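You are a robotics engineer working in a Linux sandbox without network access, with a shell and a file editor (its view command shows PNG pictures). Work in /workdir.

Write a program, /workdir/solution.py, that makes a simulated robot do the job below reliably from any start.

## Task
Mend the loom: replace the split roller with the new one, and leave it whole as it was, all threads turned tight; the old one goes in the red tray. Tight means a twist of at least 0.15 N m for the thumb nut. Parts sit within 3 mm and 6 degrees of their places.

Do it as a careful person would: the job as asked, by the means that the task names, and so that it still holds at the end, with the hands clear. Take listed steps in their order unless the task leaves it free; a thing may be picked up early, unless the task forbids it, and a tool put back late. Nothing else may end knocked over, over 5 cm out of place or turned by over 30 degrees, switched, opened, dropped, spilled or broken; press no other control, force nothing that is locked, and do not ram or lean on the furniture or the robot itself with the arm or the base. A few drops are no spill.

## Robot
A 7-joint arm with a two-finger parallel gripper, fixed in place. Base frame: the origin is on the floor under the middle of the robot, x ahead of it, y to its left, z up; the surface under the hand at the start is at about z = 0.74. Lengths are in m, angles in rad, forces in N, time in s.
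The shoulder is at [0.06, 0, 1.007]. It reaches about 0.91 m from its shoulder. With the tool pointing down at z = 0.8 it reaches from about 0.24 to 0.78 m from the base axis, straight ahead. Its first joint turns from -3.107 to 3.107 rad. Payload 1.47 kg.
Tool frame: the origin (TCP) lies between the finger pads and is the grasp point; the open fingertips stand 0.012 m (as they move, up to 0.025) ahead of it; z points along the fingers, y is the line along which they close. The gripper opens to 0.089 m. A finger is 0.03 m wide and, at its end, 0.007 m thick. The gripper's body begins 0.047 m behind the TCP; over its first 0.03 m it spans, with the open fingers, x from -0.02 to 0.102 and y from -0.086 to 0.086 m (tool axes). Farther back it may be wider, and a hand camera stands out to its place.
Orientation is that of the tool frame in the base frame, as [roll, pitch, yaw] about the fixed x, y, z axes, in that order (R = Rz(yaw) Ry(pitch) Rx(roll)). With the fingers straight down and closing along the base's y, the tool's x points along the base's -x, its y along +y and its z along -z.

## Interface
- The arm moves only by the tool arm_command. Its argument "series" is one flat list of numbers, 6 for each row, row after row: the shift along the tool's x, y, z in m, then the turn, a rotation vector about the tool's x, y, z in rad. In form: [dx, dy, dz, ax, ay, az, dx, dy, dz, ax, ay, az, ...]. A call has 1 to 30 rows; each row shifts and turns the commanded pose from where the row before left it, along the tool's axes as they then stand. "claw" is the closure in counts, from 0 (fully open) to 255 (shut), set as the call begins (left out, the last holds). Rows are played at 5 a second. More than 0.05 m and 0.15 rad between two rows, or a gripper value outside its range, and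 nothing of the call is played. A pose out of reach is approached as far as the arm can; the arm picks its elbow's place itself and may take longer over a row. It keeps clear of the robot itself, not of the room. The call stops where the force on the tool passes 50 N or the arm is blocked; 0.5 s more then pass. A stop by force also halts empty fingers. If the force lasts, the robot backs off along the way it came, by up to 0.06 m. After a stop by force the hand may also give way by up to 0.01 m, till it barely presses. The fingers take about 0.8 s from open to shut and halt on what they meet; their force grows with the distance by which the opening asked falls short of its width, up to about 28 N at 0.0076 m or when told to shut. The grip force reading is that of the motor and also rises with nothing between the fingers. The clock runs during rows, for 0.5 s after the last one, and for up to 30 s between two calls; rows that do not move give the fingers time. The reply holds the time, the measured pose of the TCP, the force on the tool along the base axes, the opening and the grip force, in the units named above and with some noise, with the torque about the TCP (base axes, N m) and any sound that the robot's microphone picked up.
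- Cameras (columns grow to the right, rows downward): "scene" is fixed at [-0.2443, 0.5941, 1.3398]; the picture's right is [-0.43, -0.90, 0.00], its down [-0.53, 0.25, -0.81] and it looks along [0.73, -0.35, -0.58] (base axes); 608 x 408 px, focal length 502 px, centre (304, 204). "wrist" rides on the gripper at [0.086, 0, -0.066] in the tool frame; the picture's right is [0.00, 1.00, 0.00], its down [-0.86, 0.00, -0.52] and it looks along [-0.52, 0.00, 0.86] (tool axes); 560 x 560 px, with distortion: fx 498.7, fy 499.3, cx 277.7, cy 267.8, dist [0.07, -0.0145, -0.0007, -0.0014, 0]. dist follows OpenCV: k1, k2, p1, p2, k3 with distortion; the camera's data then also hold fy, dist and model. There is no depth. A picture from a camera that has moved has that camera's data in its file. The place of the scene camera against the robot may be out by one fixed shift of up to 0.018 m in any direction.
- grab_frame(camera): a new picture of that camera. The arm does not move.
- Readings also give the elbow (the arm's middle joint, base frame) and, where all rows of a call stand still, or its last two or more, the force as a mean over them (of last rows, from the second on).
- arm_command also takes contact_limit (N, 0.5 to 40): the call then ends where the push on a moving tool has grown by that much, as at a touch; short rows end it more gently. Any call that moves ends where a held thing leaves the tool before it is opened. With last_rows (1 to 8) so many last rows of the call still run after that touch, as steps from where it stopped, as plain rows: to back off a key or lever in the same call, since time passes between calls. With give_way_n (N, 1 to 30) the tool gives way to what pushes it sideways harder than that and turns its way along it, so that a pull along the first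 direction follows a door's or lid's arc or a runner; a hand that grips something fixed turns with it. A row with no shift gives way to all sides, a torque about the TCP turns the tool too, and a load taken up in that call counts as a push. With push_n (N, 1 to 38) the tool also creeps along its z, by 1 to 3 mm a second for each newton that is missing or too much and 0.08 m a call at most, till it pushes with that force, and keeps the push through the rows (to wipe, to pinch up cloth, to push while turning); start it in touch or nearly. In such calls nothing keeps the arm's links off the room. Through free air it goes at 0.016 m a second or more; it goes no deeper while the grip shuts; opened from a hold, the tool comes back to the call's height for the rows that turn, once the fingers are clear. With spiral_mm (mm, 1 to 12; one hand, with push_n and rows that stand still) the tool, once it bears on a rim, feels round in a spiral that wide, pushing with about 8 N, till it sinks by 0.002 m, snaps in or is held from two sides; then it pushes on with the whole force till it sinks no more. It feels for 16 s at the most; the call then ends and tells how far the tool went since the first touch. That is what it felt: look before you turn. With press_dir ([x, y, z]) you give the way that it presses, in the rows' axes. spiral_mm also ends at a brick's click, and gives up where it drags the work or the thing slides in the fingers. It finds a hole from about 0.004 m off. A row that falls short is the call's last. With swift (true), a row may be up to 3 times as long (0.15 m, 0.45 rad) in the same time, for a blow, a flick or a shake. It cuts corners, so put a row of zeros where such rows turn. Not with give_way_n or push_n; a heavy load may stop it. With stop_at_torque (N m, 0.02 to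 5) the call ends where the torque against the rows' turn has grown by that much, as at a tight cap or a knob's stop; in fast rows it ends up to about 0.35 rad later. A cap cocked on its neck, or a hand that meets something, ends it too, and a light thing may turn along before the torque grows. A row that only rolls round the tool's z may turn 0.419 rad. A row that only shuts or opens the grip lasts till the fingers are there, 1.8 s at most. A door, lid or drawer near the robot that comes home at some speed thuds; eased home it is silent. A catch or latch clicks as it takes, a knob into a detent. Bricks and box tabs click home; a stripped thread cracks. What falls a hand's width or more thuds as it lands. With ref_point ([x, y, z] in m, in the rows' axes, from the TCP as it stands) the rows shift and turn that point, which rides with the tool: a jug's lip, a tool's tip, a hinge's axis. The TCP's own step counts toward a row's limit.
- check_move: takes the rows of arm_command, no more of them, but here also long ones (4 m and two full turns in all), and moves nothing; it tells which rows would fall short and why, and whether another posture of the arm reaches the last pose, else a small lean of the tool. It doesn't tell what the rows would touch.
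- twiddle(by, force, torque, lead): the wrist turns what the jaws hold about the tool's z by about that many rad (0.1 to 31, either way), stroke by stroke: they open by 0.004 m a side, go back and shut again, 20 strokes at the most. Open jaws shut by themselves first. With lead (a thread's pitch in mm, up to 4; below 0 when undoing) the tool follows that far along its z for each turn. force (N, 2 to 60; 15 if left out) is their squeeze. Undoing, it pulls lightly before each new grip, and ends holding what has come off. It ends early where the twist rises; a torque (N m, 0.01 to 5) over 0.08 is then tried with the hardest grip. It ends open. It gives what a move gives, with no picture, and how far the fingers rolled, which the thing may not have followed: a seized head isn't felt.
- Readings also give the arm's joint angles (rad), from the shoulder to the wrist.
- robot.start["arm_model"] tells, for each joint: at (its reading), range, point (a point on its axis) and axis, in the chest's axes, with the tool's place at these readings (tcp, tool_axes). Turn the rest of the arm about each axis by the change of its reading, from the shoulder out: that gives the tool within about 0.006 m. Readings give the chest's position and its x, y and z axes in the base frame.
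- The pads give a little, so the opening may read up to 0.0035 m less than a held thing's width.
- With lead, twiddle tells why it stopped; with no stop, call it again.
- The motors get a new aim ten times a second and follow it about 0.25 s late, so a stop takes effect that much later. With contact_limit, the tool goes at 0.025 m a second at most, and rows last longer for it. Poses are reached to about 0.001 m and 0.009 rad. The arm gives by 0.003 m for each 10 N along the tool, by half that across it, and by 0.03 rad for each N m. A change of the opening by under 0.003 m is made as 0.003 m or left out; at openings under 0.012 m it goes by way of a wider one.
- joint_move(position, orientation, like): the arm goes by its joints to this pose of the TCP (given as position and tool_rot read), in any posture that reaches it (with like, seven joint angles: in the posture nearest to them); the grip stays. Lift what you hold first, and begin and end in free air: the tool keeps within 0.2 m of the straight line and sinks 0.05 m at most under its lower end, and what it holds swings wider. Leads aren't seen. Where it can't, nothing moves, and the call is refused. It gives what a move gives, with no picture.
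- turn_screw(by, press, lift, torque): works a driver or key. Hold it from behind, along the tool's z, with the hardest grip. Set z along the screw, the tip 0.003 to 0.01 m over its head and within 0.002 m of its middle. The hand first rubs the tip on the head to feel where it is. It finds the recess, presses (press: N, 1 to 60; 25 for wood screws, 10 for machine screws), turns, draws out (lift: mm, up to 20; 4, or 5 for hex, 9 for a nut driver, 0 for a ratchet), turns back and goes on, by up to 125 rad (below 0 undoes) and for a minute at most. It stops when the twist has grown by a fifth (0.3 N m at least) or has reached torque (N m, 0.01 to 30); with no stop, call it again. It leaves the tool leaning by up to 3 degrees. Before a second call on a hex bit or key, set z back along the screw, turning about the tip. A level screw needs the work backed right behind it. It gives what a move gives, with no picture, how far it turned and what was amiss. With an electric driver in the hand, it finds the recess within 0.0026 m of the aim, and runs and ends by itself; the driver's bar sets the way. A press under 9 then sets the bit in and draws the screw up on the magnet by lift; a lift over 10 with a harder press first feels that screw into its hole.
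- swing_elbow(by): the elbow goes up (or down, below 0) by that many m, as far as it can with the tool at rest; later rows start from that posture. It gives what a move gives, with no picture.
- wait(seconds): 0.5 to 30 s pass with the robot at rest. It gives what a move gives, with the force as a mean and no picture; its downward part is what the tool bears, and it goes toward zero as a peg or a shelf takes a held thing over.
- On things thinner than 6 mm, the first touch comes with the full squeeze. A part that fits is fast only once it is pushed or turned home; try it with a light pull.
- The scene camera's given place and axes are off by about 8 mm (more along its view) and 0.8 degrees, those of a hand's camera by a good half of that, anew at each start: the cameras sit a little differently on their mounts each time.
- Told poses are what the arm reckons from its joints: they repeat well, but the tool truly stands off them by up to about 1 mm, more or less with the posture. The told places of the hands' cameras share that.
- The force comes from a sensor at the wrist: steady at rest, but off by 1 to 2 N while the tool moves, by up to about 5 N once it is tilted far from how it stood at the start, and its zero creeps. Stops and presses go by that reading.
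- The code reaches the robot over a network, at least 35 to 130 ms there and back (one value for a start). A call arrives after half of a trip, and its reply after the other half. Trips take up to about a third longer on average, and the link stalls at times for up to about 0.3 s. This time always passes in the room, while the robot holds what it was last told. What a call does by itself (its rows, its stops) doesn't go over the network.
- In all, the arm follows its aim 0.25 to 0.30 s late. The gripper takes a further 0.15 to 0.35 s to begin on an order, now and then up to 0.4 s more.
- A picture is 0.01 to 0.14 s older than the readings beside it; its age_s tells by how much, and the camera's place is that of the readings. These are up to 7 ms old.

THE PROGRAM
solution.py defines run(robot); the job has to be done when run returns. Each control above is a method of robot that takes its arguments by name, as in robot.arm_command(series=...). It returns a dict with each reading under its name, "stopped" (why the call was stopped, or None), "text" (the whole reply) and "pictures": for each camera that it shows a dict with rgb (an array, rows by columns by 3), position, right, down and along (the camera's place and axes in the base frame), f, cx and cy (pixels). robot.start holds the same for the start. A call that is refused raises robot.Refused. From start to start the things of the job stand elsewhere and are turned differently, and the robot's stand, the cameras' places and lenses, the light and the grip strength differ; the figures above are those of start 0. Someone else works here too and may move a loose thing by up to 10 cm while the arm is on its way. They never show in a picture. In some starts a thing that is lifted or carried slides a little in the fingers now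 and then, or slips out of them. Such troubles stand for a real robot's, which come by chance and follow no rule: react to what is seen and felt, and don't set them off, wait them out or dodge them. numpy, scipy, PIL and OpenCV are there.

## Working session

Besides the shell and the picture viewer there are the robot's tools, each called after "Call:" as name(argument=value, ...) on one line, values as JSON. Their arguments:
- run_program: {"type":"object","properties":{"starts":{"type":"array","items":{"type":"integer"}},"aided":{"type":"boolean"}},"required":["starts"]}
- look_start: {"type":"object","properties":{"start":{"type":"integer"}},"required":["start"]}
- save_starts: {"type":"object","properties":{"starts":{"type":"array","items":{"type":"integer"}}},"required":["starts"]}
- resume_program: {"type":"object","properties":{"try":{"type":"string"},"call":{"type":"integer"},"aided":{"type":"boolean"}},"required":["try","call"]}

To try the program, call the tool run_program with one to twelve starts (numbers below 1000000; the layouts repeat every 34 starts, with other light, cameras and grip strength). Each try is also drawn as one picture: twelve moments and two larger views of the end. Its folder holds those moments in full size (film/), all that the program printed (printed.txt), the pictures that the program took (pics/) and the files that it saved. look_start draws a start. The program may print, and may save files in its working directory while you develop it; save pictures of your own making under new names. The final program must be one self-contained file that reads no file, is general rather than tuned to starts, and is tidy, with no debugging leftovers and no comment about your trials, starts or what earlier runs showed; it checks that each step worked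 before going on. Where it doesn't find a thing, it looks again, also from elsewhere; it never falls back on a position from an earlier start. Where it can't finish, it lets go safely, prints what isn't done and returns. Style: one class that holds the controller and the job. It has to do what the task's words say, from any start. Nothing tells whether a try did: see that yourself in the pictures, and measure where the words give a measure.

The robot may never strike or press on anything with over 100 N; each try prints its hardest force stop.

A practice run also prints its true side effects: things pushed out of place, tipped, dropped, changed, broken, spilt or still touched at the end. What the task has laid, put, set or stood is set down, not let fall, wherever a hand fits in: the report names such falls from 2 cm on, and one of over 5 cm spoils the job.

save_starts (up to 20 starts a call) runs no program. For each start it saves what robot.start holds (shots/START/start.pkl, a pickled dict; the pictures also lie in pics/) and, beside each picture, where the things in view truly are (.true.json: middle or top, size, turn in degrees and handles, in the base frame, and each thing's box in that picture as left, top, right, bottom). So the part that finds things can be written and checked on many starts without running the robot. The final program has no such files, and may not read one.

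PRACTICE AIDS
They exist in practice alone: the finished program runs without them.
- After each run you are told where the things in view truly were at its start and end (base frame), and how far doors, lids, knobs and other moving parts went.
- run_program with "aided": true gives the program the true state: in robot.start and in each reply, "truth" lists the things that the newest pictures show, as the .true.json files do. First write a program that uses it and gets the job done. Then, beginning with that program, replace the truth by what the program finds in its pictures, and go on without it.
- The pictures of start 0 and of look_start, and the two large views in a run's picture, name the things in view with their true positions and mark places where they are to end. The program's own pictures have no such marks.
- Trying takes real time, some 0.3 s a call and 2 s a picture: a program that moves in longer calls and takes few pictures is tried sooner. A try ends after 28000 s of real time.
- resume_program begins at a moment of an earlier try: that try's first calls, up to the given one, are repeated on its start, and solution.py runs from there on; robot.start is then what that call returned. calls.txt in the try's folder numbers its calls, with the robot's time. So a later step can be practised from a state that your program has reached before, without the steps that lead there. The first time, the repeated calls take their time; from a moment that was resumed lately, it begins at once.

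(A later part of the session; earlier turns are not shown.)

```bash
cd /workdir && sed -n 800,1150p src/main.py
```

```text
            if abs(scale - 1) < 0.15 and across @ before[:3, 1] > 0:
                pair = frame(eye + scale * ((first + second) / 2 - eye), turn((heading(across) - np.pi / 2) * Z))
                self.place_loom(pair @ frame(-NUT_SEAT * [end, 0, 1]))
                found.append((self.fit([view], parts, [5 * MM, 5 * MM, 10 * MM, 0, 0, 0.03], 10), self.loom.pose))
        self.place_loom(max(found, key=by_score)[1])
        return self.loom.pose is not before

    def track_loom(self, view):
        """Brings the loom's pose up to date; raises Trouble if the picture does not show it near where it was."""
        before = self.loom.pose
        if self.fit([view], self.assembly(), [5 * MM, 5 * MM, 0.1 * MM, 0, 0, 0.03], shift=22) < 0.3:
            self.place_loom(before)
            self.loom.lost = True
            raise Trouble("the loom is not where it was")

    def find_loom(self, views=()):
        """Searches these pictures, then new ones, for the loom; returns how much higher it looks than it stands."""
        felt = self.felt()
        for view in chain(views, self.overviews(self.loom.pose[:3, 3])):
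            if self.recognise_loom(view):
                rise, self.loom.lost = self.felt() - felt, False
                self.place_loom(lifted(self.loom.pose, -rise))
                return rise
        raise Trouble("the loom is not to be found")

    def examine(self, part):
        """Looks closely, from several sides, at where the part seems to be; tells whether it is there."""
        target = apply(part.pose, LOOKS[part.kind].level * Z)
        sides = [(side * np.pi / 2, 0) for side in SIDES if part is not self.tray] + [(0, CAMERA_TILT)]
        return self.recognise([self.look(target, 0.27, self.outward(target) + yaw, tilt) for yaw, tilt in sides], part)

    def find(self, part):
        """Searches for a loose part: where it was last, then all over the board and round it."""
        last = None if part.pose is None else np.r_[part.pose[:2, 3], self.felt()]
        part.pose, part.lost = None, True
        for view in self.overviews(last):
            if self.recognise([view], part) and self.examine(part):
                part.lost = False
                return
        raise Trouble(f"the {part.name} is not to be found")

    def refresh(self, part):
        """Makes sure of where a loose part is."""
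        last = part.pose
        if not self.examine(part):
            part.pose = last
            self.find(part)

    def darkness(self, views, end):
        """How much darker the roller at that end of the loom is than the bare wood of the cheeks beside it."""
        def brightness(points):
            points = apply(self.loom.pose, np.array(points) * [end, 1, 1] * MM)
            greys = [lookup(view.rgb, self.project(view, points)[None])[0, self.visible(view, points, self.assembly())]
                     for view in views]
            return np.log(np.median(np.vstack(greys)))

        cheeks = product((132, 142), (-58, -52, 52, 58), [62])
        roller = product((117, 120, 123), range(-36, 37, 8), [55])
        return brightness(list(cheeks)) - brightness(list(roller))

    def survey(self):
        """Finds all things, and works out from several sides of the loom how the camera truly sits on the hand."""
        self.parts, self.loom, self.camera_error = [], None, np.eye(4)
        self.find_board()
        self.move(lifted(self.aim, max(0, self.felt() + 0.3 - self.aim[2, 3])))
        self.loom = self.add("loom", "frame", self.board.pose)
        rollers = {end: self.add("roller", "roller", seat=frame(ROLLER_SEAT * [end, 1, 1])) for end in SIDES}
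        self.bars = {end: self.add("spring bar", "bar", seat=frame(BAR_SEAT * [end, 1, 1])) for end in SIDES}
        self.nuts = {(end, side): self.add("thumb nut", "nut", seat=frame(NUT_SEAT * [end, side, 1]))
                     for end, side in product(SIDES, SIDES)}
        overviews = self.overviews()
        views = [next(overviews) for _ in range(3)]
        self.camera_error = frame(self.find_loom([views[1], views[0], views[2]]) * Z)
        self.end = max(SIDES, key=lambda end: self.darkness(views, end))
        target = self.bars[self.end].pose[:3, 3]
        sides = [(np.pi / 2, 0), (0, CAMERA_TILT), (0, 0.1), (-np.pi / 2, 0)]
        close = [self.look(target, 0.22, heading(self.board.pose[:3, 1]) + yaw, tilt) for yaw, tilt in sides]
        camera_slack = [5 * MM] * 3 + [0.01] * 3
        if self.fit(views + close, self.assembly(), [0.02, 0.02, 0.01, 0, 0, 0.05], 100, camera_slack) < 0.5:
            raise Trouble("the loom does not look the same from all sides")
        self.board.pose[2, 3] = self.felt()
        self.fit(views, [self.board], [0.03, 0.03, 0, 0, 0, 0.03], shift=50)
        self.old = rollers[self.end]
        self.old.name = "split roller"
        self.tray, self.new = self.add("tray", "tray"), self.add("new roller", "roller")
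        if not any(self.recognise([view], self.tray) for view in views):
            self.find(self.tray)
        if not (any(self.recognise([view], self.new) for view in views[::-1]) and self.examine(self.new)):
            self.find(self.new)
        self.new.home = self.old.home

    def check(self, view, part):
        """Brings a part's pose up to date; raises Trouble if the picture does not show it near where it was."""
        if part.seat is not None:
            self.track_loom(view)
        elif not self.confirm([view], part, self.slack(part)):
            part.lost = True
            raise Trouble(f"the {part.name} is not where it was")

    def sits(self, view, part, seat):
        """Whether the picture shows the part at that seat in the loom."""
        before, part.pose = part.pose, self.loom.pose @ seat
        support = self.confirm([view], part, [2 * MM, 2 * MM, 2 * MM, 0.03, 0, 0.03], shift=4)
        miss = row_of(inverse(self.loom.pose @ seat) @ part.pose)
        part.pose = before
        return bool(support) and np.all(abs(miss[:3]) < np.array([2.5, 3.5, 2.5]) * MM)

    def relocate(self, part):
        """Finds a lost part again; it may have fallen into its seat."""
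        if part is self.loom:
            self.find_loom()
            return
        taken = any(other.seat is not None and other.home is part.home for other in self.others(part))
        if part.home is not None and not taken:
            seat = lifted(part.home, THREAD_TURNS * LEAD * (part.kind == "nut"))
            last, part.pose = part.pose, None
            view = self.look(apply(self.loom.pose, seat[:3, 3]), 0.22, tilt=0.2)
            part.pose = last
            self.track_loom(view)
            if self.sits(view, part, seat):
                part.seat, part.pose, part.lost = seat, self.loom.pose @ seat, False
                return
        self.find(part)

    # ---------------------------------------------------------------- choosing grasps

    def grip_of(self, kind, pitch, depth, offset=0, play=16):
        """The tool's pose in the part's frame, pitched about the line along which the fingers close."""
        handling, axes = HANDLING[kind], downward(np.pi / 2) @ turn(pitch * DEGREE * Y)
        cost = abs(pitch) / 8 + abs(offset) / 16 + (handling.depths[0] - depth) / 3 + (play < 16) / 2
        if kind != "roller":
            depth -= 15 * abs(np.sin(pitch * DEGREE))
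        spot = handling.level * Z + offset * MM * Y
        pose = frame(spot - (finger_reach(handling.width) - depth * MM) * axes[:, 2], axes)
        return Grip(cost, pose, handling.width + play * MM)

    def equivalents(self, kind, pose):
        """The poses, each with a cost, in which a part looks the same as in this one."""
        if kind == "roller":
            across = unit(np.cross(pose[:3, 1], Z))
            pose = frame(pose[:3, 3], np.column_stack([across, pose[:3, 1], np.cross(across, pose[:3, 1])]))
            return [(abs(roll) / 8, pose @ spin(yaw * Z) @ spin(roll * DEGREE * Y))
                    for roll in range(-32, 33, 4) for yaw in (0, np.pi)]
        step = 180 if kind == "bar" else 30 if abs(pose[2, 2]) > 0.99 else 360
        return [(0, pose @ spin(yaw * DEGREE * Z)) for yaw in range(0, 360, step)]

    def awkwardness(self, tool, points, part):
        """What it costs to work with the tool at this pose: infinite if it is out of reach or meets something."""
        above = lifted(tool, HANDLING[part.kind].entry + 12 * MM)
        spare = min(self.spare_reach(pose) for pose in (tool, tool @ CLEAR, above))
        roll = abs(self.coordinates(tool)[6] - self.outward(tool[:3, 3]))
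        # Leaning far outward, the hand would pass through the line of the forearm and flip the wrist.
        lean = tool[:2, 2] @ unit((tool[:3, 3] - self.shoulder)[:2])
        if spare < 6 * MM or roll > 2.75 or lean > 0.6 or self.wrist(tool)[2] < self.felt() + 0.1:
            return np.inf
        room = self.clearance(np.vstack([apply(tool, points), apply(tool @ HOVER, points)]), 5 * MM, part)
        if room < -0.5 * MM:
            return np.inf
        failures = sum(np.allclose(tool[:3], pose[:3], atol=[0.2, 0.2, 0.2, 5 * MM]) for pose in self.failed)
        return roll / 3 + max(0, 2 - spare / (10 * MM)) + 5 - room / MM + 5 * failures

    def easiest(self, part, grip, poses, limit=np.inf):
        """Of the part's poses, each with a cost, the one that is cheapest with this grip: its cost and the pose."""
        points, best = hand_points(grip.opening, HANDLING[part.kind].width), (limit, None)
        options = [(cost + more, twin) for cost, pose in poses for more, twin in self.equivalents(part.kind, pose)]
        for cost, pose in sorted(options, key=by_score):
            if cost < best[0]:
                best = min(best, (cost + self.awkwardness(pose @ grip.pose, points, part), pose), key=by_score)
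        return best

    def grips(self, kind):
        handling = HANDLING[kind]
        choices = product(handling.pitches, handling.depths, handling.offsets, (16, 8))
        return [self.grip_of(kind, *choice) for choice in choices]

    def tipping_grips(self, nut, target):
        """Grips on a tipped nut with which it can be turned back to that tilt (degrees), the fingers off the ground."""
        tilt, handling, grips = tilt_of(nut.pose), HANDLING["nut"], []
        change = round(tilt / DEGREE - target)
        head = inverse(nut.pose) @ levelled(nut.pose @ frame(handling.level * Z))
        choices = product((90, 270), range(-28, 67, 4)) if change else product(range(0, 360, 15), (0, 14, -14, 28))
        for (yaw, first), shift, play in product(choices, np.arange(-12, 13, 3) * MM, (16, 8)):
            last = first + change * np.sign(180 - yaw)
            ends = ((head_height(tilt), first * DEGREE), (head_height(target * DEGREE), last * DEGREE))
            depth = min((level - 1.5 * MM + shift * np.sin(pitch) - 15 * MM * abs(np.sin(pitch))) / np.cos(pitch)
                        for level, pitch in ends)
            if depth > 0 and -28 <= last <= 66:
                axes = downward(yaw * DEGREE) @ turn(first * DEGREE * Y)
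                pose = head @ frame(axes @ [shift, 0, depth - finger_reach(handling.width)], axes)
                cost = max(abs(first), abs(last)) / 15 + (shift / (7 * MM)) ** 2 + max(0, 2 - depth / (3 * MM))
                grips.append(Grip(cost + (play < 16), pose, handling.width + play * MM))
        return grips

    def plan(self, part, goals, grips):
        """The grip that best suits both the part's place and one of the goals, with the pose to take it in, or None."""
        best = np.inf, None
        for grip in sorted(grips, key=lambda grip: grip.cost):
            here, pose = self.easiest(part, grip, [(grip.cost, part.pose)], best[0])
            if pose is not None:
                cost, goal = self.easiest(part, grip, [(here + cost, goal) for cost, goal in goals], best[0])
                if goal is not None:
                    best = cost, (grip, pose)
        return best[1]

    def parking(self, part):
        """Free places along the board's near edge, and for the bar on the loom's base; the nearer the cheaper."""
        points, rest = filling(SHAPES[part.kind], (5, 5, 2)), HANDLING[part.kind].rest
        spots = [(self.board.pose @ frame((x, -0.1, rest), turn(np.pi / 2 * Z)), self.board)
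                 for x in np.arange(-0.26, 0.27, 0.02)]
        if part.kind == "bar" and not self.rest_of(part):
            spots.append((lifted(self.loom.pose, LOOM_BASE), self.loom))
        return [(np.linalg.norm((pose - part.pose)[:2, 3]) / 0.05, pose) for pose, ground in spots
                if self.room(apply(pose, points), self.others(part, self.board, ground)) > 25 * MM]

    def tipped_parking(self, part, tilt):
        """The free places for a part that is to lie at that tilt (degrees); a nut may point any way."""
        if not tilt:
            return self.parking(part)
        height, step = (head_height, 30) if part.kind == "nut" else (bar_height, 180)
        tipped = frame(height(tilt * DEGREE) * Z, turn(-tilt * DEGREE * X)) @ frame(-HANDLING[part.kind].level * Z)
        turns = [spin(yaw * DEGREE * Z) for yaw in range(0, 360 if tilt < 175 else 1, step)]
        return [(cost, pose @ way @ tipped) for cost, pose in self.parking(part)[::2] for way in turns]

    def righting(self, part):
        """Tilts (degrees) to lay a fallen part at next, the most useful first, each with the grips for it."""
        tilt = tilt_of(part.pose) / DEGREE
        if part.kind == "nut" and tilt > 20:
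            targets = [stage for stage in NUT_STAGES if 15 < tilt - stage < 85] + [tilt]
            return [(target, self.tipping_grips(part, target)) for target in targets]
        slanted = [self.grip_of("bar", pitch, 1.5) for pitch in (45, 38)]
        if part.kind == "bar" and self.rest_of(part) == 180:
            return [(target, [grip._replace(pose=OVERTURN @ grip.pose) for grip in grips])
                    for target, grips in ((90, slanted), (180, self.grips("bar")))]
        return [(0, slanted if part.kind == "bar" and tilt > 60 else self.grips(part.kind))]

    def plan_rescue(self, part):
        """Free places for a fallen part, and the plan to take it there, or None."""
        for tilt, grips in self.righting(part):
            places = self.tipped_parking(part, tilt)
            chosen = self.plan(part, places, grips)
            if chosen:
                break
        return places, chosen

    def in_tray(self):
        return [(abs(x) / 10, self.tray.pose @ frame(np.array([x, 0, 18]) * MM)) for x in (0, -12, 12)]

    # ---------------------------------------------------------------- handling

    def approach(self, part, grip, goal):
        """Hovers with open fingers over the goal and, unless the part is hidden, checks that it is there."""
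        self.grip = grip
        self.travel(self.pulled_in(goal @ HOVER), claw=self.claw(grip.opening))
        view, points = self.snap(), apply(part.pose, filling(SHAPES[part.kind], (3, 3, 2)))
        in_sight, unhidden = (self.visible(view, points, parts).sum() for parts in ([], self.others(part, self.board)))
        if part.seat is not None or unhidden > 0.6 * in_sight:
            self.check(view, part)

    def reach_in(self, part, goal):
        self.move(goal @ CLEAR)
        self.feel(goal, 3 * MM)
        if np.linalg.norm(self.tool()[:3, 3] - goal[:3, 3]) > 3.5 * MM:
            part.lost = part.seat is None
            self.failed.append(goal)
            raise Trouble(f"the fingers met something on their way to the {part.name}")

    def close_on(self, part):
        self.play([STILL], claw=255)
        tipped = part.kind == "nut" and tilt_of(part.pose) > 0.3
        if not -(11 if tipped else 3) * MM < self.reading["grip_width"] - HANDLING[part.kind].width < 3 * MM:
            part.lost = part.seat is None
            self.failed.append(self.aim)
            raise Trouble(f"the fingers did not close on the {part.name}")

    def hold(self, part):
        """Notes that the part now rides in the fingers, which have centred it between them."""
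        seen = row_of(self.grip.pose @ inverse(self.tool()) @ part.pose)
        self.in_hand = inverse(self.grip.pose) @ pose_of(seen * [0, 1, 1, 1, 0, 0])
        self.held, part.seat, part.fell = part, None, False
        if part.kind == "nut" and tilt_of(part.pose) < 0.1:
            self.measure_grip(self.snap())

    def take(self, part, chosen):
        """Grips a part as planned and lifts it clear."""
        if not chosen:
            part.lost = part.seat is None
            raise Trouble(f"there is no way to grip the {part.name}")
        grip, planned = chosen
        twin = inverse(part.pose) @ planned
        self.approach(part, grip, planned @ grip.pose)
        pose = part.pose @ twin
        self.reach_in(part, pose @ grip.pose)
        self.close_on(part)
        entry = HANDLING[part.kind].entry * (part.seat is not None)
        part.pose = pose
        self.hold(part)
        if self.feel(lifted(self.aim, entry + 8 * MM), 4 * MM, limit=5):
            raise Trouble(f"the {part.name} does not come up")

    def pick(self, part, goals, grips=None):
        """Takes up a part with a grip that suits the goals; if there is none, it is first moved to a handier place."""
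        grips = grips or self.grips(part.kind)
        chosen = self.plan(part, goals, grips)
        if not chosen:
            self.take(part, self.plan(part, self.parking(part), self.grips(part.kind)))
            self.set_down(self.parking(part))
            chosen = self.plan(part, goals, grips)
        self.take(part, chosen)

    def measure_grip(self, view):
        """Measures in a picture how the held part sits in the fingers; returns how far off the reckoning was."""
        part, before, fits = self.held, self.in_hand, []
        long = part.kind != "nut"
        slack = [0.5 * MM, 5 * MM, 5 * MM * long, 0.2 * long, 0, 0.005 * long]
        for slide in np.arange(-48, 49, 12) * MM if long else [0]:
            part.pose = view.tool @ before @ frame(slide * Y)
            fits.append((self.fit([view], [part], slack, shift=40) + 0.08 * (slide == 0), part.pose))
        part.pose = max(fits, key=by_score)[1]
        self.in_hand = inverse(view.tool) @ part.pose
        return np.linalg.norm((self.in_hand - before)[:3, 3])

    def check_grip(self, view):
        """Raises Trouble if the held part has slid too far to be put in; a nut hardly shows which way it slid."""
        part = self.held
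        slid = self.measure_grip(view) > (1.3 if part.kind == "nut" else 12) * MM
        if slid or self.reading["grip_width"] < HANDLING[part.kind].width - 3 * MM:
            raise Trouble(f"the {part.name} has slid in the fingers")

    def easiest_goal(self, goals):
        goal = self.easiest(self.held, self.grip._replace(pose=inverse(self.in_hand)), goals)[1]
        if goal is None:
            raise Trouble(f"the {self.held.name} cannot be put in place as it is held")
        return goal

    def carry(self, goal, height):
        """Carries the held part to that height over the goal and takes a picture."""
        self.travel(lifted(goal, height) @ inverse(self.in_hand))
        return self.snap()

    def let_go(self):
        self.held = None
        self.play([STILL], claw=self.claw(self.grip.opening))
        above = self.pulled_in(self.aim @ HOVER)
        self.move(self.aim @ CLEAR, above, above)

    def set_down(self, goals):
        """Lowers the held part at one of the goals till it rests, and lets go."""
        part, goal = self.held, self.easiest_goal(goals)
        view = self.carry(goal, 30 * MM)
        if part.kind != "nut":
            self.measure_grip(view)
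```

```bash
cd /workdir && sed -n 1150,1470p src/main.py; cat src/dev.py src/inject.py build.py
```

```text
            self.measure_grip(view)
        above = goal @ inverse(self.in_hand)
        rests = self.feel(lifted(above, 6 * MM), 3 * MM) or self.feel(lifted(above, -12 * MM), 1.2 * MM)
        if not rests or self.tool()[2, 3] > above[2, 3] + 15 * MM:
            raise Trouble(f"the {part.name} did not come to rest where it should")
        self.let_go()
        part.pose = goal
        may_topple = part.kind == "nut" and tilt_of(goal) > 0.7
        part.lost = may_topple or not self.confirm([self.snap()], part, self.slack(part), shift=22)

    def insert(self, goal):
        """Lowers the held part into its place in the loom, and checks by its depth that it has gone in."""
        part, entry = self.held, HANDLING[self.held.kind].entry
        seat = inverse(self.loom.pose) @ goal
        for probe in PROBES:
            if not probe.any():
                view = self.carry(self.loom.pose @ seat, entry + 12 * MM)
                self.check_grip(view)
                self.track_loom(view)
            goal = self.loom.pose @ seat @ frame(probe) @ inverse(self.in_hand)
            self.move(lifted(goal, entry + 5 * MM), lifted(goal, entry + 5 * MM))
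            touched = self.feel(lifted(goal, -6 * MM), 0.7 * MM if part.kind == "nut" else 1.3 * MM)
            if touched and self.tool()[2, 3] < goal[2, 3] + min(entry / 2, 8 * MM):
                return
            self.move(lifted(goal, entry + 5 * MM), stride=10 * MM)
        raise Trouble(f"the {part.name} does not go into its place")

    # ---------------------------------------------------------------- turning nuts

    def nut_pose(self, place, roll):
        """The pose of an upright nut in which the gripping hand's camera stands at roll from straight outward."""
        return frame(place, turn((self.outward(place) + roll - np.pi / 2) * Z))

    def stroke_for(self, nut):
        """The hand's pitch (degrees) and the sweep (rad) with which the nut can be turned on its stud."""
        place = apply(self.loom.pose, nut.home[:3, 3] + 25 * MM * Z)
        for pitch, sweep in STROKES:
            tools = [self.nut_pose(place, side * sweep * DEGREE / 2) @ self.nut_grip(pitch, 0).pose for side in SIDES]
            if min(self.spare_reach(tool) for tool in tools) > 10 * MM:
                return pitch, sweep * DEGREE
        raise Trouble("a thumb nut is out of reach")

    def nut_grip(self, pitch, rise):
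        """A grip for turning a nut that stands so high over its seat; it keeps the fingertips well above the spring."""
        depth = min(2 + rise / MM + 9 * np.sin(pitch * DEGREE), HANDLING["nut"].depths[0])
        return self.grip_of("nut", pitch, depth, offset=6 * bool(pitch), play=12)

    def rise(self, nut):
        return nut.seat[2, 3] - nut.home[2, 3]

    def roll(self, nut):
        return self.coordinates(self.tool(), self.reading["joint angles"][6])[6] - self.outward(nut.pose[:3, 3])

    def screw_rows(self, angle, rise, pace=0.41):
        """Rows that turn the hand about the axis of the nut that it grips, anticlockwise from above."""
        leans = abs(self.grip.pose[2, 2]) < 0.9999
        count = int(abs(angle) / (min(pace, 0.14) if leans else pace)) + 1
        screw = frame(rise / count * Z, turn(angle / count * Z))
        return [row_of(inverse(self.grip.pose) @ screw @ self.grip.pose)] * count

    def twist(self, nut, angle, pace=0.41, **options):
        """Turns the gripped nut along its thread; returns how far it got."""
        before = self.roll(nut)
        self.play(self.screw_rows(angle, LEAD * angle / FULL_TURN, pace), **options)
        turned = self.roll(nut) - before
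        if nut.seat is not None:
            nut.seat = lifted(nut.seat, LEAD * turned / FULL_TURN)
            nut.seat[2, 3] = np.clip(nut.seat[2, 3], nut.home[2, 3], nut.home[2, 3] + THREAD_TURNS * LEAD)
            nut.pose = self.loom.pose @ nut.seat
        return turned

    def grip_nut(self, nut, pitch, roll):
        """Comes to a nut on its stud and grips it, with the hand at that roll."""
        grip = self.nut_grip(pitch, self.rise(nut))
        self.approach(nut, grip, self.nut_pose(nut.pose[:3, 3], roll) @ grip.pose)
        self.stud = nut.pose[:2, 3]
        self.reach_in(nut, self.nut_pose(nut.pose[:3, 3], roll) @ grip.pose)
        self.idle_torque = self.reading["ft_torque"][2]
        self.close_on(nut)

    def regrip(self, nut, pitch, roll):
        """Lets go of the nut, turns the hand above it to that roll and grips it again.

        The hand keeps to one axis unless the nut is clearly off it: following each picture would walk the loom along.
        """
        self.play([STILL], claw=self.claw(self.grip.opening))
        up = np.r_[12 * MM * self.grip.pose[2, :3], 0, 0, 0]
        self.play([up] + self.screw_rows(roll - self.roll(nut), 0) + [STILL])
        self.track_loom(self.snap())
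        if np.linalg.norm(nut.pose[:2, 3] - self.stud) > 3.5 * MM:
            self.stud = nut.pose[:2, 3]
        self.grip = self.nut_grip(pitch, self.rise(nut))
        self.move(self.nut_pose(np.r_[self.stud, nut.pose[2, 3]], roll) @ self.grip.pose, stride=6 * MM)
        self.idle_torque = self.reading["ft_torque"][2]
        self.close_on(nut)

    def held_by_thread(self):
        """Pulls lightly on the gripped nut; if it does not come, the hand goes back down."""
        before = self.aim
        if self.feel(lifted(before, 5 * MM), 0.6 * MM):
            self.play(self.rows_through([before]))
            return True
        return False

    def unscrew(self, nut):
        """Turns a nut till it comes off its stud, and holds it."""
        pitch, sweep = self.stroke_for(nut)
        self.grip_nut(nut, pitch, -sweep / 2)
        for _ in range(int((THREAD_TURNS + 4) * FULL_TURN / sweep)):
            if self.twist(nut, sweep) < sweep / 2:
                raise Trouble("the thumb nut does not turn")
            if self.rise(nut) > (THREAD_TURNS - 0.1) * LEAD and not self.held_by_thread():
                self.held, self.in_hand, nut.seat = nut, inverse(self.grip.pose), None
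                self.move(lifted(self.aim, 8 * MM))
                return
            self.regrip(nut, pitch, -sweep / 2)
        raise Trouble("the thumb nut does not come off")

    def start_thread(self, nut, sweep):
        """Sets the held nut on its stud and turns it till the thread holds it."""
        seat = lifted(nut.home, THREAD_TURNS * LEAD)
        for _ in range(3):
            self.insert(self.nut_pose(apply(self.loom.pose, seat[:3, 3]), sweep / 2))
            turned = self.twist(nut, -sweep, stop_at_torque=0.15)
            if self.held_by_thread():
                self.held, nut.seat = None, lifted(seat, LEAD * turned / FULL_TURN)
                nut.pose = self.loom.pose @ nut.seat
                self.stud = nut.pose[:2, 3]
                return
            self.move(lifted(self.aim, 8 * MM))
        raise Trouble("the thumb nut's thread does not take")

    def nip(self, nut):
        """Turns on in small steps for as long as the nut resists; tells whether it has taken the full twist."""
        twists = []
        while len(twists) < 3 or (twists[-1] > 0.06 and len(twists) < 10):
            self.twist(nut, -0.045)
            twists.append(self.reading["ft_torque"][2] - self.idle_torque)
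            if twists[-1] > TIGHT + 0.03 or (len(twists) > 1 and min(twists[-2:]) > TIGHT):
                return True
        return np.median(twists[-4:]) > 0.8 * TIGHT

    def tighten(self, nut, pitch, sweep):
        """Runs the gripped nut down, briskly while it is far from its seat, and nips it up."""
        for _ in range(80):
            left = self.roll(nut) + sweep / 2
            if left < 0.15:
                self.regrip(nut, pitch, sweep / 2)
                left = sweep
            to_seat = self.rise(nut) / LEAD * FULL_TURN - 1.5
            if to_seat > 0.5:
                self.twist(nut, -min(left, to_seat), stop_at_torque=0.12)
            else:
                self.twist(nut, -left, pace=0.1, stop_at_torque=0.12)
            if self.reading["stopped"] and self.nip(nut):
                return
        raise Trouble("the thumb nut does not get tight")

    # ---------------------------------------------------------------- the job

    def lay_aside(self, part):
        """Lays a part that has fallen on something, or tipped over, upright in a free place."""
        bar = self.bars[self.end]
        for _ in range(8):
            if part.lost:
                self.find(part)
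            height = part.pose[2, 3] - HANDLING[part.kind].rest
            if tilt_of(part.pose) < 0.02 and min(abs(height - level) for level in self.grounds(part)) < 2 * MM:
                return
            self.unwind()
            places, chosen = self.plan_rescue(part)
            if not chosen and bar.seat is not None and all(self.nuts[self.end, side].seat is None for side in SIDES):
                self.take_off(bar)
            else:
                self.take(part, chosen)
                self.set_down(places)
        raise Trouble(f"the {part.name} does not stay upright")

    def grounds(self, part):
        return [self.felt(), self.felt() - BOARD_THICKNESS] + [self.felt() + LOOM_BASE] * (part.kind == "bar")

    def take_off(self, part):
        """Takes a nut or the bar off the loom and lays it aside."""
        if part.seat is not None:
            if part.kind == "nut":
                self.unscrew(part)
            else:
                self.pick(part, self.parking(part))
            self.set_down(self.parking(part))
        self.lay_aside(part)

    def scrap(self, roller):
        """Lays a roller in the tray; one that has fallen in is laid anew if the fingers fit round it."""
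        self.refresh(self.tray)
        if not self.lies_in_tray(roller) or (roller.fell and self.plan(roller, self.in_tray(), self.grips("roller"))):
            self.pick(roller, self.in_tray())
            self.set_down(self.in_tray())
            self.refresh(self.tray)
        self.check(self.snap(), roller)
        if not self.lies_in_tray(roller):
            raise Trouble(f"the {roller.name} is not in the tray")
        roller.lost = False

    def lies_in_tray(self, roller):
        ends = apply(inverse(self.tray.pose) @ roller.pose, [-64 * MM * Y, 64 * MM * Y])
        return np.all(abs(ends) < np.array([47, 84, 24]) * MM)

    def put_in(self, part):
        """Puts the roller or the bar in its place in the loom."""
        if part.seat is None and part.kind == "bar":
            self.lay_aside(part)
        if part.seat is None or part.fell:
            self.pick(part, [(0, self.loom.pose @ part.home)])
            self.insert(self.easiest_goal([(0, self.loom.pose @ part.home)]))
            self.let_go()
            part.lost, view = True, self.snap()
            part.pose = self.loom.pose @ part.home
            self.track_loom(view)
            if not self.sits(view, part, part.home):
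                raise Trouble(f"the {part.name} does not sit right")
            part.seat, part.lost = part.home, False

    def fasten(self, nut):
        """Puts a nut on its stud, unless it is there, and turns it tight."""
        pitch, sweep = self.stroke_for(nut)
        if nut.seat is None:
            self.lay_aside(nut)
            self.put_in(self.bars[self.end])
            on_stud = self.loom.pose @ lifted(nut.home, THREAD_TURNS * LEAD)
            self.pick(nut, [(0, on_stud)], [self.nut_grip(pitch, np.inf)])
            self.start_thread(nut, sweep)
            self.regrip(nut, pitch, sweep / 2)
        else:
            self.grip_nut(nut, pitch, min(sweep / 2, 1.0))
        self.tighten(nut, pitch, sweep)
        self.let_go()
        view = self.snap()
        self.track_loom(view)
        if not self.sits(view, nut, nut.home):
            self.take_off(nut)
            raise Trouble("the thumb nut jammed before it was down on the bar")
        nut.seat = nut.home

    def inspect(self):
        """Looks once more at the tray and the mended end, which leaves the hand high above them."""
        self.scrap(self.old)
        view = self.look(self.bars[self.end].pose[:3, 3], 0.27, tilt=0.2)
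        self.track_loom(view)
        wrong = [part.name for part in (self.new, self.bars[self.end], *(self.nuts[self.end, side] for side in SIDES))
                 if not self.sits(view, part, part.home)]
        if wrong:
            raise Trouble("not seen in place: " + ", ".join(wrong))

    def stand_clear(self):
        """Sets down what the hand holds, opens it and lifts it clear."""
        self.aim = self.tool()
        if self.held:
            self.move(lifted(self.aim, 10 * MM))
            self.unwind()
            self.set_down(self.tipped_parking(self.held, self.rest_of(self.held)))
        elif self.grip and self.aim[2, 3] < self.felt() + LOOM_HEIGHT + 30 * MM:
            self.let_go()
        self.unwind()
        self.move(self.raised(self.aim))

    def persist(self, action, *parts):
        """Does a step; after trouble it stands clear, finds what is lost and tries again."""
        trouble = None
        for _ in range(ATTEMPTS):
            try:
                if trouble:
                    self.stand_clear()
                self.unwind()
                for part in self.parts:
                    if part.lost and action != self.survey:
                        self.relocate(part)
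                return action(*parts)
            except (Trouble, self.robot.Refused) as latest:
                trouble = latest
                print(f"Trying again: {trouble}.")
        raise trouble

    def mend(self):
        left = ["find the loom and its parts", "mend the loom"]
        try:
            self.persist(self.survey)
            bar = self.bars[self.end]
            order = SIDES if self.loom.pose[:3, 1] @ self.loom.pose[:3, 3] > 0 else SIDES[::-1]
            near, far, other_near, other_far = (self.nuts[end, side] for end in (self.end, -self.end) for side in order)
            steps = [("take off the near thumb nut", self.take_off, near),
                     ("take off the far thumb nut", self.take_off, far),
                     ("take off the spring bar", self.take_off, bar),
                     ("lay the split roller in the tray", self.scrap, self.old),
                     ("put in the new roller", self.put_in, self.new),
                     ("put back the spring bar", self.put_in, bar),
                     ("screw on the far thumb nut", self.fasten, far),
                     ("screw on the near thumb nut", self.fasten, near),
                     ("tighten the near thumb nut at the other end", self.fasten, other_near),
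                     ("tighten the far thumb nut at the other end", self.fasten, other_far),
                     ("check the result", self.inspect)]
            for number, (_, action, *parts) in enumerate(steps):
                left = [title for title, *_ in steps[number:]]
                self.persist(action, *parts)
            print("The loom is mended.")
        except (Trouble, self.robot.Refused) as trouble:
            print(f"Stopped: {trouble}. Not done: {'; '.join(left)}.")
            try:
                self.stand_clear()
            except (Trouble, self.robot.Refused) as trouble:
                print(f"The hand is not clear: {trouble}.")


def run(robot):
    LoomMender(robot).mend()


# ------------------------------------------------------------------ development wrapper (not part of the final program)
import copy, pickle, time, traceback
np.set_printoptions(suppress=True, precision=1, linewidth=220)
SKIP = ('time_s','position','tool_rot','wrist_force','ft_torque','grip_width','grasp_force','joint angles','elbow','chest position','chest axes',"joints allow a turn about the tool's z of",'mean force')
class Spy:
    def __init__(s, robot):
        s.robot, s.start, s.Refused, s.calls, s.n, s.truth, s.t = robot, robot.start, robot.Refused, CALLS0, 0, [], 0
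        s.log = open('log.txt', 'w')
    def say(s, *a):
        print(f'[{s.calls} {s.t:.0f}s]', *a, file=s.log, flush=True)
    def arm_command(s, **k):
        r = s.robot.arm_command(**k); s.calls += 1; s.t = r['time_s']
        extra = [l[:60] for l in r['text'].split('\n') if l.split(':')[0] not in SKIP and l.strip()]
        o = {a: b for a, b in k.items() if a != 'series'}
        s.say('      .', len(k['series']) // 6, o or '', np.array(r['position']) * 1000, 'F', r.get('mean force', r['wrist_force']), 'T', r['ft_torque'][2], 'w', r['grip_width'], 'q7', r['joint angles'][6], 'Q' + str(np.round(r['joint angles'], 1)) if max(abs(r['joint angles'][2]), abs(r['joint angles'][4])) > 0.9 else '', extra or '')
        return r
    def joint_move(s, **k):
        r = s.robot.joint_move(**k); s.calls += 1; s.say(' ! joint_move joint_move', r['stopped']); return r
    def swing_elbow(s, **k):
        r = s.robot.swing_elbow(**k); s.calls += 1; s.say('   swing_elbow', r['stopped'], np.array(r['position']) * 1000, 'Q' + str(np.round(r['joint angles'], 1)), r['time_s'] - s.t, r['text'][:150].replace('\n', ' | ')); return r
    def grab_frame(s, **k):
        r = s.robot.grab_frame(**k); s.calls += 1; s.n += 1; s.truth = r.get('truth', [])
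        return r
NAMES = {'frame': ['loom frame'], 'bar': ['spring bar'], 'nut': ['thumb nut'], 'roller': ['roller', 'split roller'], 'tray': ['red tray'], 'board': ['green project board']}
MID = {'frame': .0415, 'bar': .009, 'nut': .008, 'roller': 0, 'tray': .011, 'board': -.004}
class Dev(LoomMender):
    def state(s):
        return {k: v for k, v in s.__dict__.items() if k != 'robot'}
    def err(s, part):
        if part.pose is None: return None
        c = apply(part.pose, MID[part.kind] * Z)
        T = [np.array(t['centre']) for t in s.robot.truth if t['name'] in NAMES[part.kind] and 'centre' in t]
        return (c - min(T, key=lambda t: np.linalg.norm(t - c))) * 1000 if T else None
    def snap(s):
        v = super().snap(); v.n = s.robot.n
        d = dict(lens={**v.lens, 'rgb': cv2.imencode('.jpg', v.lens['rgb'][..., ::-1], [cv2.IMWRITE_JPEG_QUALITY, 97])[1]}, opening=v.opening, truth=s.robot.truth,
                 parts=[vars(p) for p in s.parts], error=s.camera_error, mount=s.mount, in_hand=s.in_hand, held=[i for i, p in enumerate(s.parts) if p is s.held])
        pickle.dump(d, open(f'v{s.robot.n:03d}.pkl', 'wb')); s.robot.say('    snap', s.robot.n)
        return v
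    def fit(s, views, parts, slack, *a, **k):
        b = parts[0].pose; r = super().fit(views, parts, slack, *a, **k)
        if not getattr(s, 'quiet', 0): s.robot.say('    fit', [v.n for v in views], parts[0].kind, len(parts), round(float(r), 2), 'moved', row_of(inverse(b) @ parts[0].pose) * 1000, 'err', s.err(parts[0]))
        return r
    def measure_grip(s, view):
        b = s.in_hand; s.quiet = 1; r = super().measure_grip(view); s.quiet = 0
        s.robot.say('    in hand vs aim', row_of(inverse(b) @ s.in_hand) * 1000, s.held.kind, 'err', s.err(s.held))
        return r
    def recognise(s, views, part):
        s.quiet = 1; t = time.process_time(); r = super().recognise(views, part); s.quiet = 0
        s.robot.say('    recognise', [v.n for v in views], part.name, r and ('at', (part.pose[:3, 3] * 1000).round(1), 'tilt', round(float(np.degrees(tilt_of(part.pose))), 1), 'err', s.err(part)), 'cpu', round(time.process_time() - t, 1))
        return r
    def move(s, *a, **k):
        super().move(*a, **k); lag = row_of(inverse(s.aim) @ s.tool()) * 1000
        if np.linalg.norm(lag[:3]) > 1.3: s.robot.say('    LAG', lag)
def traced(name):
    def f(s, *a, **k):
        s.robot.say(' >', name, *[x.name for x in a if hasattr(x, 'name')]); t = time.process_time()
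        try: r = getattr(LoomMender, name)(s, *a, **k)
        except Trouble as e: s.robot.say(' !', name, e); raise
        if name == 'plan' and r: s.robot.say('   plan', round(r[0].cost, 2), row_of(r[0].pose @ inverse(frame(axes=downward(np.pi / 2)))) * 1000, r[0].opening, 'spin', round(float(np.degrees(np.arcsin(r[1][2, 0]))), 1), 'cpu', round(time.process_time() - t, 1))
        elif isinstance(r, (bool, float, np.floating, np.bool_)) or name == 'stroke_for': s.robot.say('   =', name, r)
        return r
    f.__name__ = name; setattr(Dev, name, f)
for n in 'survey find find_loom relocate plan pick take set_down insert unscrew start_thread tighten held_by_thread sits darkness stand_clear stroke_for let_go nip examine lay_aside'.split(): traced(n)
def persist(s, action, *parts):
    s.count = getattr(s, 'count', 0) + 1
    if s.count < getattr(s, 'skip_to', 0) or s.count > (getattr(s, 'stop_after', None) or 99): return
    pickle.dump((s.robot.calls, s.count, {k: v for k, v in s.state().items() if k not in ('grip', 'reading')}), open(f'state{s.count}.pkl', 'wb'))
    s.robot.say('STEP', s.count, action.__name__, *[p.name for p in parts])
    return LoomMender.persist(s, action, *parts)
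Dev.persist = persist
def run(robot):
    d = Dev(Spy(robot))
    if RESUME:
        import base64
        _, count, st = pickle.loads(base64.b64decode(RESUME))
        st.pop('aim'); d.__dict__.update(st); d.count, d.skip_to = 0, count
    try: d.mend()
    except Exception: print(traceback.format_exc()[-1500:])
    d.robot.say('END')

# fault injection (development only): open the fingers part-way through a carry
_rng = None
_left = {'new roller': 1, 'spring bar': 2, 'split roller': 1}
def _travel(s, goal, **options):
    global _rng
    if _rng is None: _rng = np.random.default_rng(int(s.robot.start['pictures']['wrist']['rgb'].sum()) % 100000)
    if s.held and _left.get(s.held.name, 0) and (s.held.name != 'spring bar' or _left['spring bar'] == 2 or s.new.seat is not None):
        _left[s.held.name] -= 1
        rows = s.rows_through([s.raised(s.aim), s.raised(goal)])
        k = int(_rng.integers(min(3, len(rows)), len(rows) + 1))
        s.play(rows[:k]); s.robot.say(' ! inject', s.held.name, 'at', apply(inverse(s.loom.pose), s.held.pose[:3, 3]) * 1000)
        s.play([STILL], claw=s.claw(HANDLING[s.held.kind].width + 8 * MM)); s.play([STILL], claw=255)
    return LoomMender.travel(s, goal, **options)
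Dev.travel = _travel
import sys,pickle,base64
s=open('src/main.py').read()
if len(sys.argv)>1 and sys.argv[1]=='final':
    open('solution.py','w').write(s); sys.exit()
res,calls=None,0
if len(sys.argv)>1:
    b=open(sys.argv[1],'rb').read(); calls=pickle.loads(b)[0]; res=base64.b64encode(b).decode(); print('resume at call',calls)
open('solution.py','w').write(s+f'\nRESUME={res!r}\nCALLS0={calls}\n'+open('src/dev.py').read())
```

```bash
cd /workdir && python build.py final && ls runs | tail -12; cat lg.sh; cat viz.py; cat t9.py; cat mkres.py mkres2.py; grep -n "STEP\| ! " runs/035_136/log.txt | head -60
```

```text
033_start129
033_start130
033_start131
034_start129
035_start125
035_start126
035_start131
035_start132
035_start133
035_start134
035_start135
035_start136
#!/bin/bash
# lg.sh RUN FROM TO : log lines between two calls
awk -F'[][ ]' -v a=$2 -v b=$3 '$2>=a && $2<=b' runs/$1/log.txt | grep -v "colour_share\|> sits\|> plan\|> stroke_for\|> has_ring\|> darkness\|> held_by\|> nip" | sed "s/stopped in row \([0-9]*\): \(.\{12\}\).*/STOP \1 \2/; s/contact_limit/cl/; s/stop_at_torque/sat/; s/  */ /g" | cut -c1-${4:-170}
import sys,pickle,importlib.util,cv2,numpy as np
from types import SimpleNamespace as NS
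spec=importlib.util.spec_from_file_location('main','src/main.py'); M=importlib.util.module_from_spec(spec); spec.loader.exec_module(M)
np.set_printoptions(suppress=True,precision=2,linewidth=200)
def load(run,n):
    d=pickle.load(open(f'runs/{run}/v{n:03d}.pkl','rb'))
    m=object.__new__(M.LoomMender); m.mount=d['mount']; m.camera_error=d['error']; m.parts=[NS(**p) for p in d['parts']]
    g=lambda k:next((p for p in m.parts if p.name==k),None)
    m.board,m.loom,m.tray,m.new,m.old=g('board'),g('loom'),g('tray'),g('new roller'),g('split roller')
    m.in_hand=d['in_hand']; m.held=m.parts[d['held'][0]] if d['held'] else None
    m.reading={'grip_width':d['opening']}
    lens=dict(d['lens']); lens['rgb']=cv2.imdecode(lens['rgb'],1)[...,::-1].copy()
    v=m.view_of(lens); v.truth=d['truth']; v.raw=lens['rgb']
    return m,v
def draw(m,v,parts=None,scale=2,crop=None):
    im=cv2.resize(v.raw[...,::-1].copy(),None,fx=scale,fy=scale,interpolation=cv2.INTER_CUBIC)
    parts=[p for p in (m.parts if parts is None else parts) if p.pose is not None]
    if parts:
        pts,ways=m.edges(v,parts)
        if len(pts):
            _,_,q=m.matches(v,pts,ways,1.2,0)
            for p,k in zip(m.project(v,pts),q):
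                cv2.circle(im,tuple(np.rint((p+.5)*scale-.5).astype(int)),1,(0,255,0) if k>.4 else (255,0,255),-1)
    if crop: im=im[crop[1]*scale:crop[3]*scale,crop[0]*scale:crop[2]*scale]
    return im
def sheet(ims,cols,path):
    h=max(i.shape[0] for i in ims); w=max(i.shape[1] for i in ims)
    out=np.zeros((h*((len(ims)+cols-1)//cols),w*cols,3),np.uint8)
    for k,i in enumerate(ims): out[k//cols*h:k//cols*h+i.shape[0],k%cols*w:k%cols*w+i.shape[1]]=i
    cv2.imwrite(path,out)
if __name__=='__main__':
    ims=[]
    for a in sys.argv[2:]:
        m,v=load(sys.argv[1],int(a)); ims.append(draw(m,v,scale=1))
    sheet(ims,min(3,len(ims)),'o.png')
import sys,time
from viz import *
run,n=sys.argv[1],int(sys.argv[2])
m,v=load(run,n)
st=pickle.load(open(sorted(__import__('glob').glob(f'runs/{run}/state*.pkl'))[-1],'rb'))[2]
for k in ('shoulder','arm_length','hand_length','hand_offset'): setattr(m,k,st[k])
m.failed=[]; m.held=None
part=min((p for p in m.parts if p.kind=='nut' and p.seat is None),key=lambda p:p.pose[2,2])
print('tray',m.tray.pose[:3,3]*1000,[t['centre'] for t in v.truth if t['name']=='red tray'])
t=time.process_time(); places,ch=m.plan_rescue(part); print(time.process_time()-t)
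if ch:
    g,p=ch; tool=p@g.pose
    print('tilt',np.degrees(M.tilt_of(part.pose)),'->',np.degrees(M.tilt_of(places[0][1])),g.cost,g.opening,'tool',tool[:3,3]*1000,tool[:3,2],'head in tool',M.apply(M.inverse(tool)@p,.011*M.Z)*1000,'room',m.clearance(M.apply(tool,M.hand_points(g.opening,.025)),.03,part)*1000)
import sys,pickle,os
import numpy as np
calls,count,st=pickle.load(open(sys.argv[1],'rb'))
stop=None
exec(sys.argv[2] if len(sys.argv)>2 else '')
st['stop_after']=stop
pickle.dump((calls,count,st),open('res.pkl','wb'))
os.system('python build.py res.pkl')
"""resume in the middle of a step, from the parts stored with a snapshot: RUN STEP SNAP CALL 'code'"""
import sys,pickle,os
from types import SimpleNamespace as NS
import numpy as np
run,step,snap,call=sys.argv[1],*map(int,sys.argv[2:5])
_,count,st=pickle.load(open(f'runs/{run}/state{step}.pkl','rb'))
d=pickle.load(open(f'runs/{run}/v{snap:03d}.pkl','rb'))
for p,q in zip(st['parts'],d['parts']):
    p.__dict__.update({k:v for k,v in q.items() if k!='home'}); p.fell=getattr(p,'fell',False) or p.lost
stop=None
exec(sys.argv[5] if len(sys.argv)>5 else '')
st['stop_after']=stop
pickle.dump((call,count,st),open('res.pkl','wb'))
os.system('python build.py res.pkl')grep: runs/035_136/log.txt: No such file or directory
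```

```bash
cd /workdir && grep -n "STEP\| ! " runs/035_132/log.txt | head -60; grep -n "STEP\| ! " runs/035_126/log.txt | head -40;  grep -n "STEP\| ! " runs/035_135/log.txt | head -40;  grep -n "STEP\| ! " runs/035_133/log.txt | head -60
```

```text
grep: runs/035_132/log.txt: No such file or directory
grep: runs/035_126/log.txt: No such file or directory
grep: runs/035_135/log.txt: No such file or directory
grep: runs/035_133/log.txt: No such file or directory
```

```bash
cd /workdir && for s in 136 132 126 135 133; do echo "=== $s"; grep "STEP\| ! " runs/035_start$s/log.txt | cut -c1-140 | grep -v "! pick\|! take\|! lay_aside" | head -40; done
```

```text
=== 136
[0 0s] STEP 1 survey
[21 52s] STEP 2 take_off thumb nut
[95 190s] STEP 3 take_off thumb nut
[98 193s]  ! joint_move joint_move None
[173 327s] STEP 4 take_off spring bar
[181 340s]  ! inject spring bar at [ 47.8  -0.2 104.9]
[183 343s]  ! set_down the spring bar slipped out of the fingers
[214 431s]  ! joint_move joint_move None
[263 566s] STEP 5 scrap split roller
[266 570s]  ! joint_move joint_move None
[277 594s]  ! inject split roller at [146.   -0.4 119. ]
[279 597s]  ! set_down the split roller slipped out of the fingers
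[346 741s]  ! set_down the split roller did not come to rest where it should
[348 742s]  ! set_down the split roller cannot be put in place as it is held
[348 742s]  ! stand_clear the split roller cannot be put in place as it is held
[350 744s]  ! set_down the split roller cannot be put in place as it is held
[350 744s]  ! stand_clear the split roller cannot be put in place as it is held
[352 746s]  ! set_down the split roller cannot be put in place as it is held
[352 746s]  ! stand_clear the split roller cannot be put in place as it is held
[354 747s]  ! set_down the split roller cannot be put in place as it is held
[354 747s]  ! stand_clear the split roller cannot be put in place as it is held
[356 749s]  ! set_down the split roller cannot be put in place as it is held
[356 749s]  ! stand_clear the split roller cannot be put in place as it is held
[358 751s]  ! set_down the split roller cannot be put in place as it is held
[358 751s]  ! stand_clear the split roller cannot be put in place as it is held
[360 752s]  ! set_down the split roller cannot be put in place as it is held
[360 752s]  ! stand_clear the split roller cannot be put in place as it is held
=== 132
[0 0s] STEP 1 survey
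[21 51s] STEP 2 take_off thumb nut
[94 190s] STEP 3 take_off thumb nut
[166 313s] STEP 4 take_off spring bar
[174 326s]  ! inject spring bar at [ 70.    0.3 105.3]
[176 329s]  ! set_down the spring bar slipped out of the fingers
=== 126
[0 0s] STEP 1 survey
[21 53s] STEP 2 take_off thumb nut
[94 195s] STEP 3 take_off thumb nut
[166 322s] STEP 4 take_off spring bar
[174 336s]  ! inject spring bar at [ 70.3  -0.6 104.8]
[176 338s]  ! set_down the spring bar slipped out of the fingers
[235 487s] STEP 5 scrap split roller
[245 511s]  ! inject split roller at [253.9  -1.5 118.8]
[247 513s]  ! set_down the split roller slipped out of the fingers
[277 591s] STEP 6 put_in new roller
[284 608s]  ! inject new roller at [-194.9   57.   118.8]
[286 611s]  ! insert the new roller slipped out of the fingers
[312 681s] STEP 7 put_in spring bar
[319 696s]  ! inject spring bar at [ 61.2 -32.7 105.6]
[321 699s]  ! insert the spring bar slipped out of the fingers
[361 810s] STEP 8 fasten thumb nut
[369 821s]  ! insert the thumb nut slipped out of the fingers
[369 821s]  ! start_thread the thumb nut slipped out of the fingers
[388 880s]  ! insert the thumb nut slipped out of the fingers
[388 880s]  ! start_thread the thumb nut slipped out of the fingers
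[481 1058s] STEP 9 fasten thumb nut
[484 1062s]  ! joint_move joint_move None
[572 1213s] STEP 10 fasten thumb nut
[585 1229s] STEP 11 fasten thumb nut
[599 1246s] STEP 12 inspect
=== 135
[0 0s] STEP 1 survey
[21 52s] STEP 2 take_off thumb nut
[95 189s] STEP 3 take_off thumb nut
[168 310s] STEP 4 take_off spring bar
[189 341s]  ! inject spring bar at [ 71.3  -0.6 105.3]
[191 343s]  ! set_down the spring bar slipped out of the fingers
[220 427s]  ! joint_move joint_move None
[251 490s] STEP 5 scrap split roller
[261 513s]  ! inject split roller at [251.7  -1.9 118.8]
[263 515s]  ! set_down the split roller slipped out of the fingers
[312 644s] STEP 6 put_in new roller
[319 661s]  ! insert the new roller slipped out of the fingers
[354 742s] STEP 7 put_in spring bar
[362 755s]  ! inject spring bar at [ -29.8 -123.8  106. ]
[364 758s]  ! insert the spring bar slipped out of the fingers
[391 850s] STEP 8 fasten thumb nut
[394 853s]  ! joint_move joint_move None
[402 870s]  ! insert the thumb nut slipped out of the fingers
[402 870s]  ! start_thread the thumb nut slipped out of the fingers
[420 930s]  ! set_down the thumb nut slipped out of the fingers
[530 1126s] STEP 9 fasten thumb nut
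[608 1252s] STEP 10 fasten thumb nut
[622 1269s] STEP 11 fasten thumb nut
[635 1284s] STEP 12 inspect
=== 133
[0 0s] STEP 1 survey
[21 52s] STEP 2 take_off thumb nut
[86 179s] STEP 3 take_off thumb nut
[158 302s] STEP 4 take_off spring bar
[165 315s]  ! inject spring bar at [ 70.9  -0.1 105.3]
[167 317s]  ! set_down the spring bar slipped out of the fingers
[247 542s] STEP 5 scrap split roller
[257 563s]  ! inject split roller at [199.4  -2.9 118.6]
[259 566s]  ! set_down the split roller slipped out of the fingers
[410 974s] STEP 6 put_in new roller
[417 989s]  ! inject new roller at [-200.5   49.4   97.3]
[419 992s]  ! insert the new roller slipped out of the fingers
[448 1062s] STEP 7 put_in spring bar
[455 1076s]  ! inject spring bar at [ 60.1 -33.  104.9]
[457 1080s]  ! insert the spring bar slipped out of the fingers
[482 1157s] STEP 8 fasten thumb nut
[561 1284s] STEP 9 fasten thumb nut
[641 1416s] STEP 10 fasten thumb nut
[655 1432s] STEP 11 fasten thumb nut
[667 1447s] STEP 12 inspect
```

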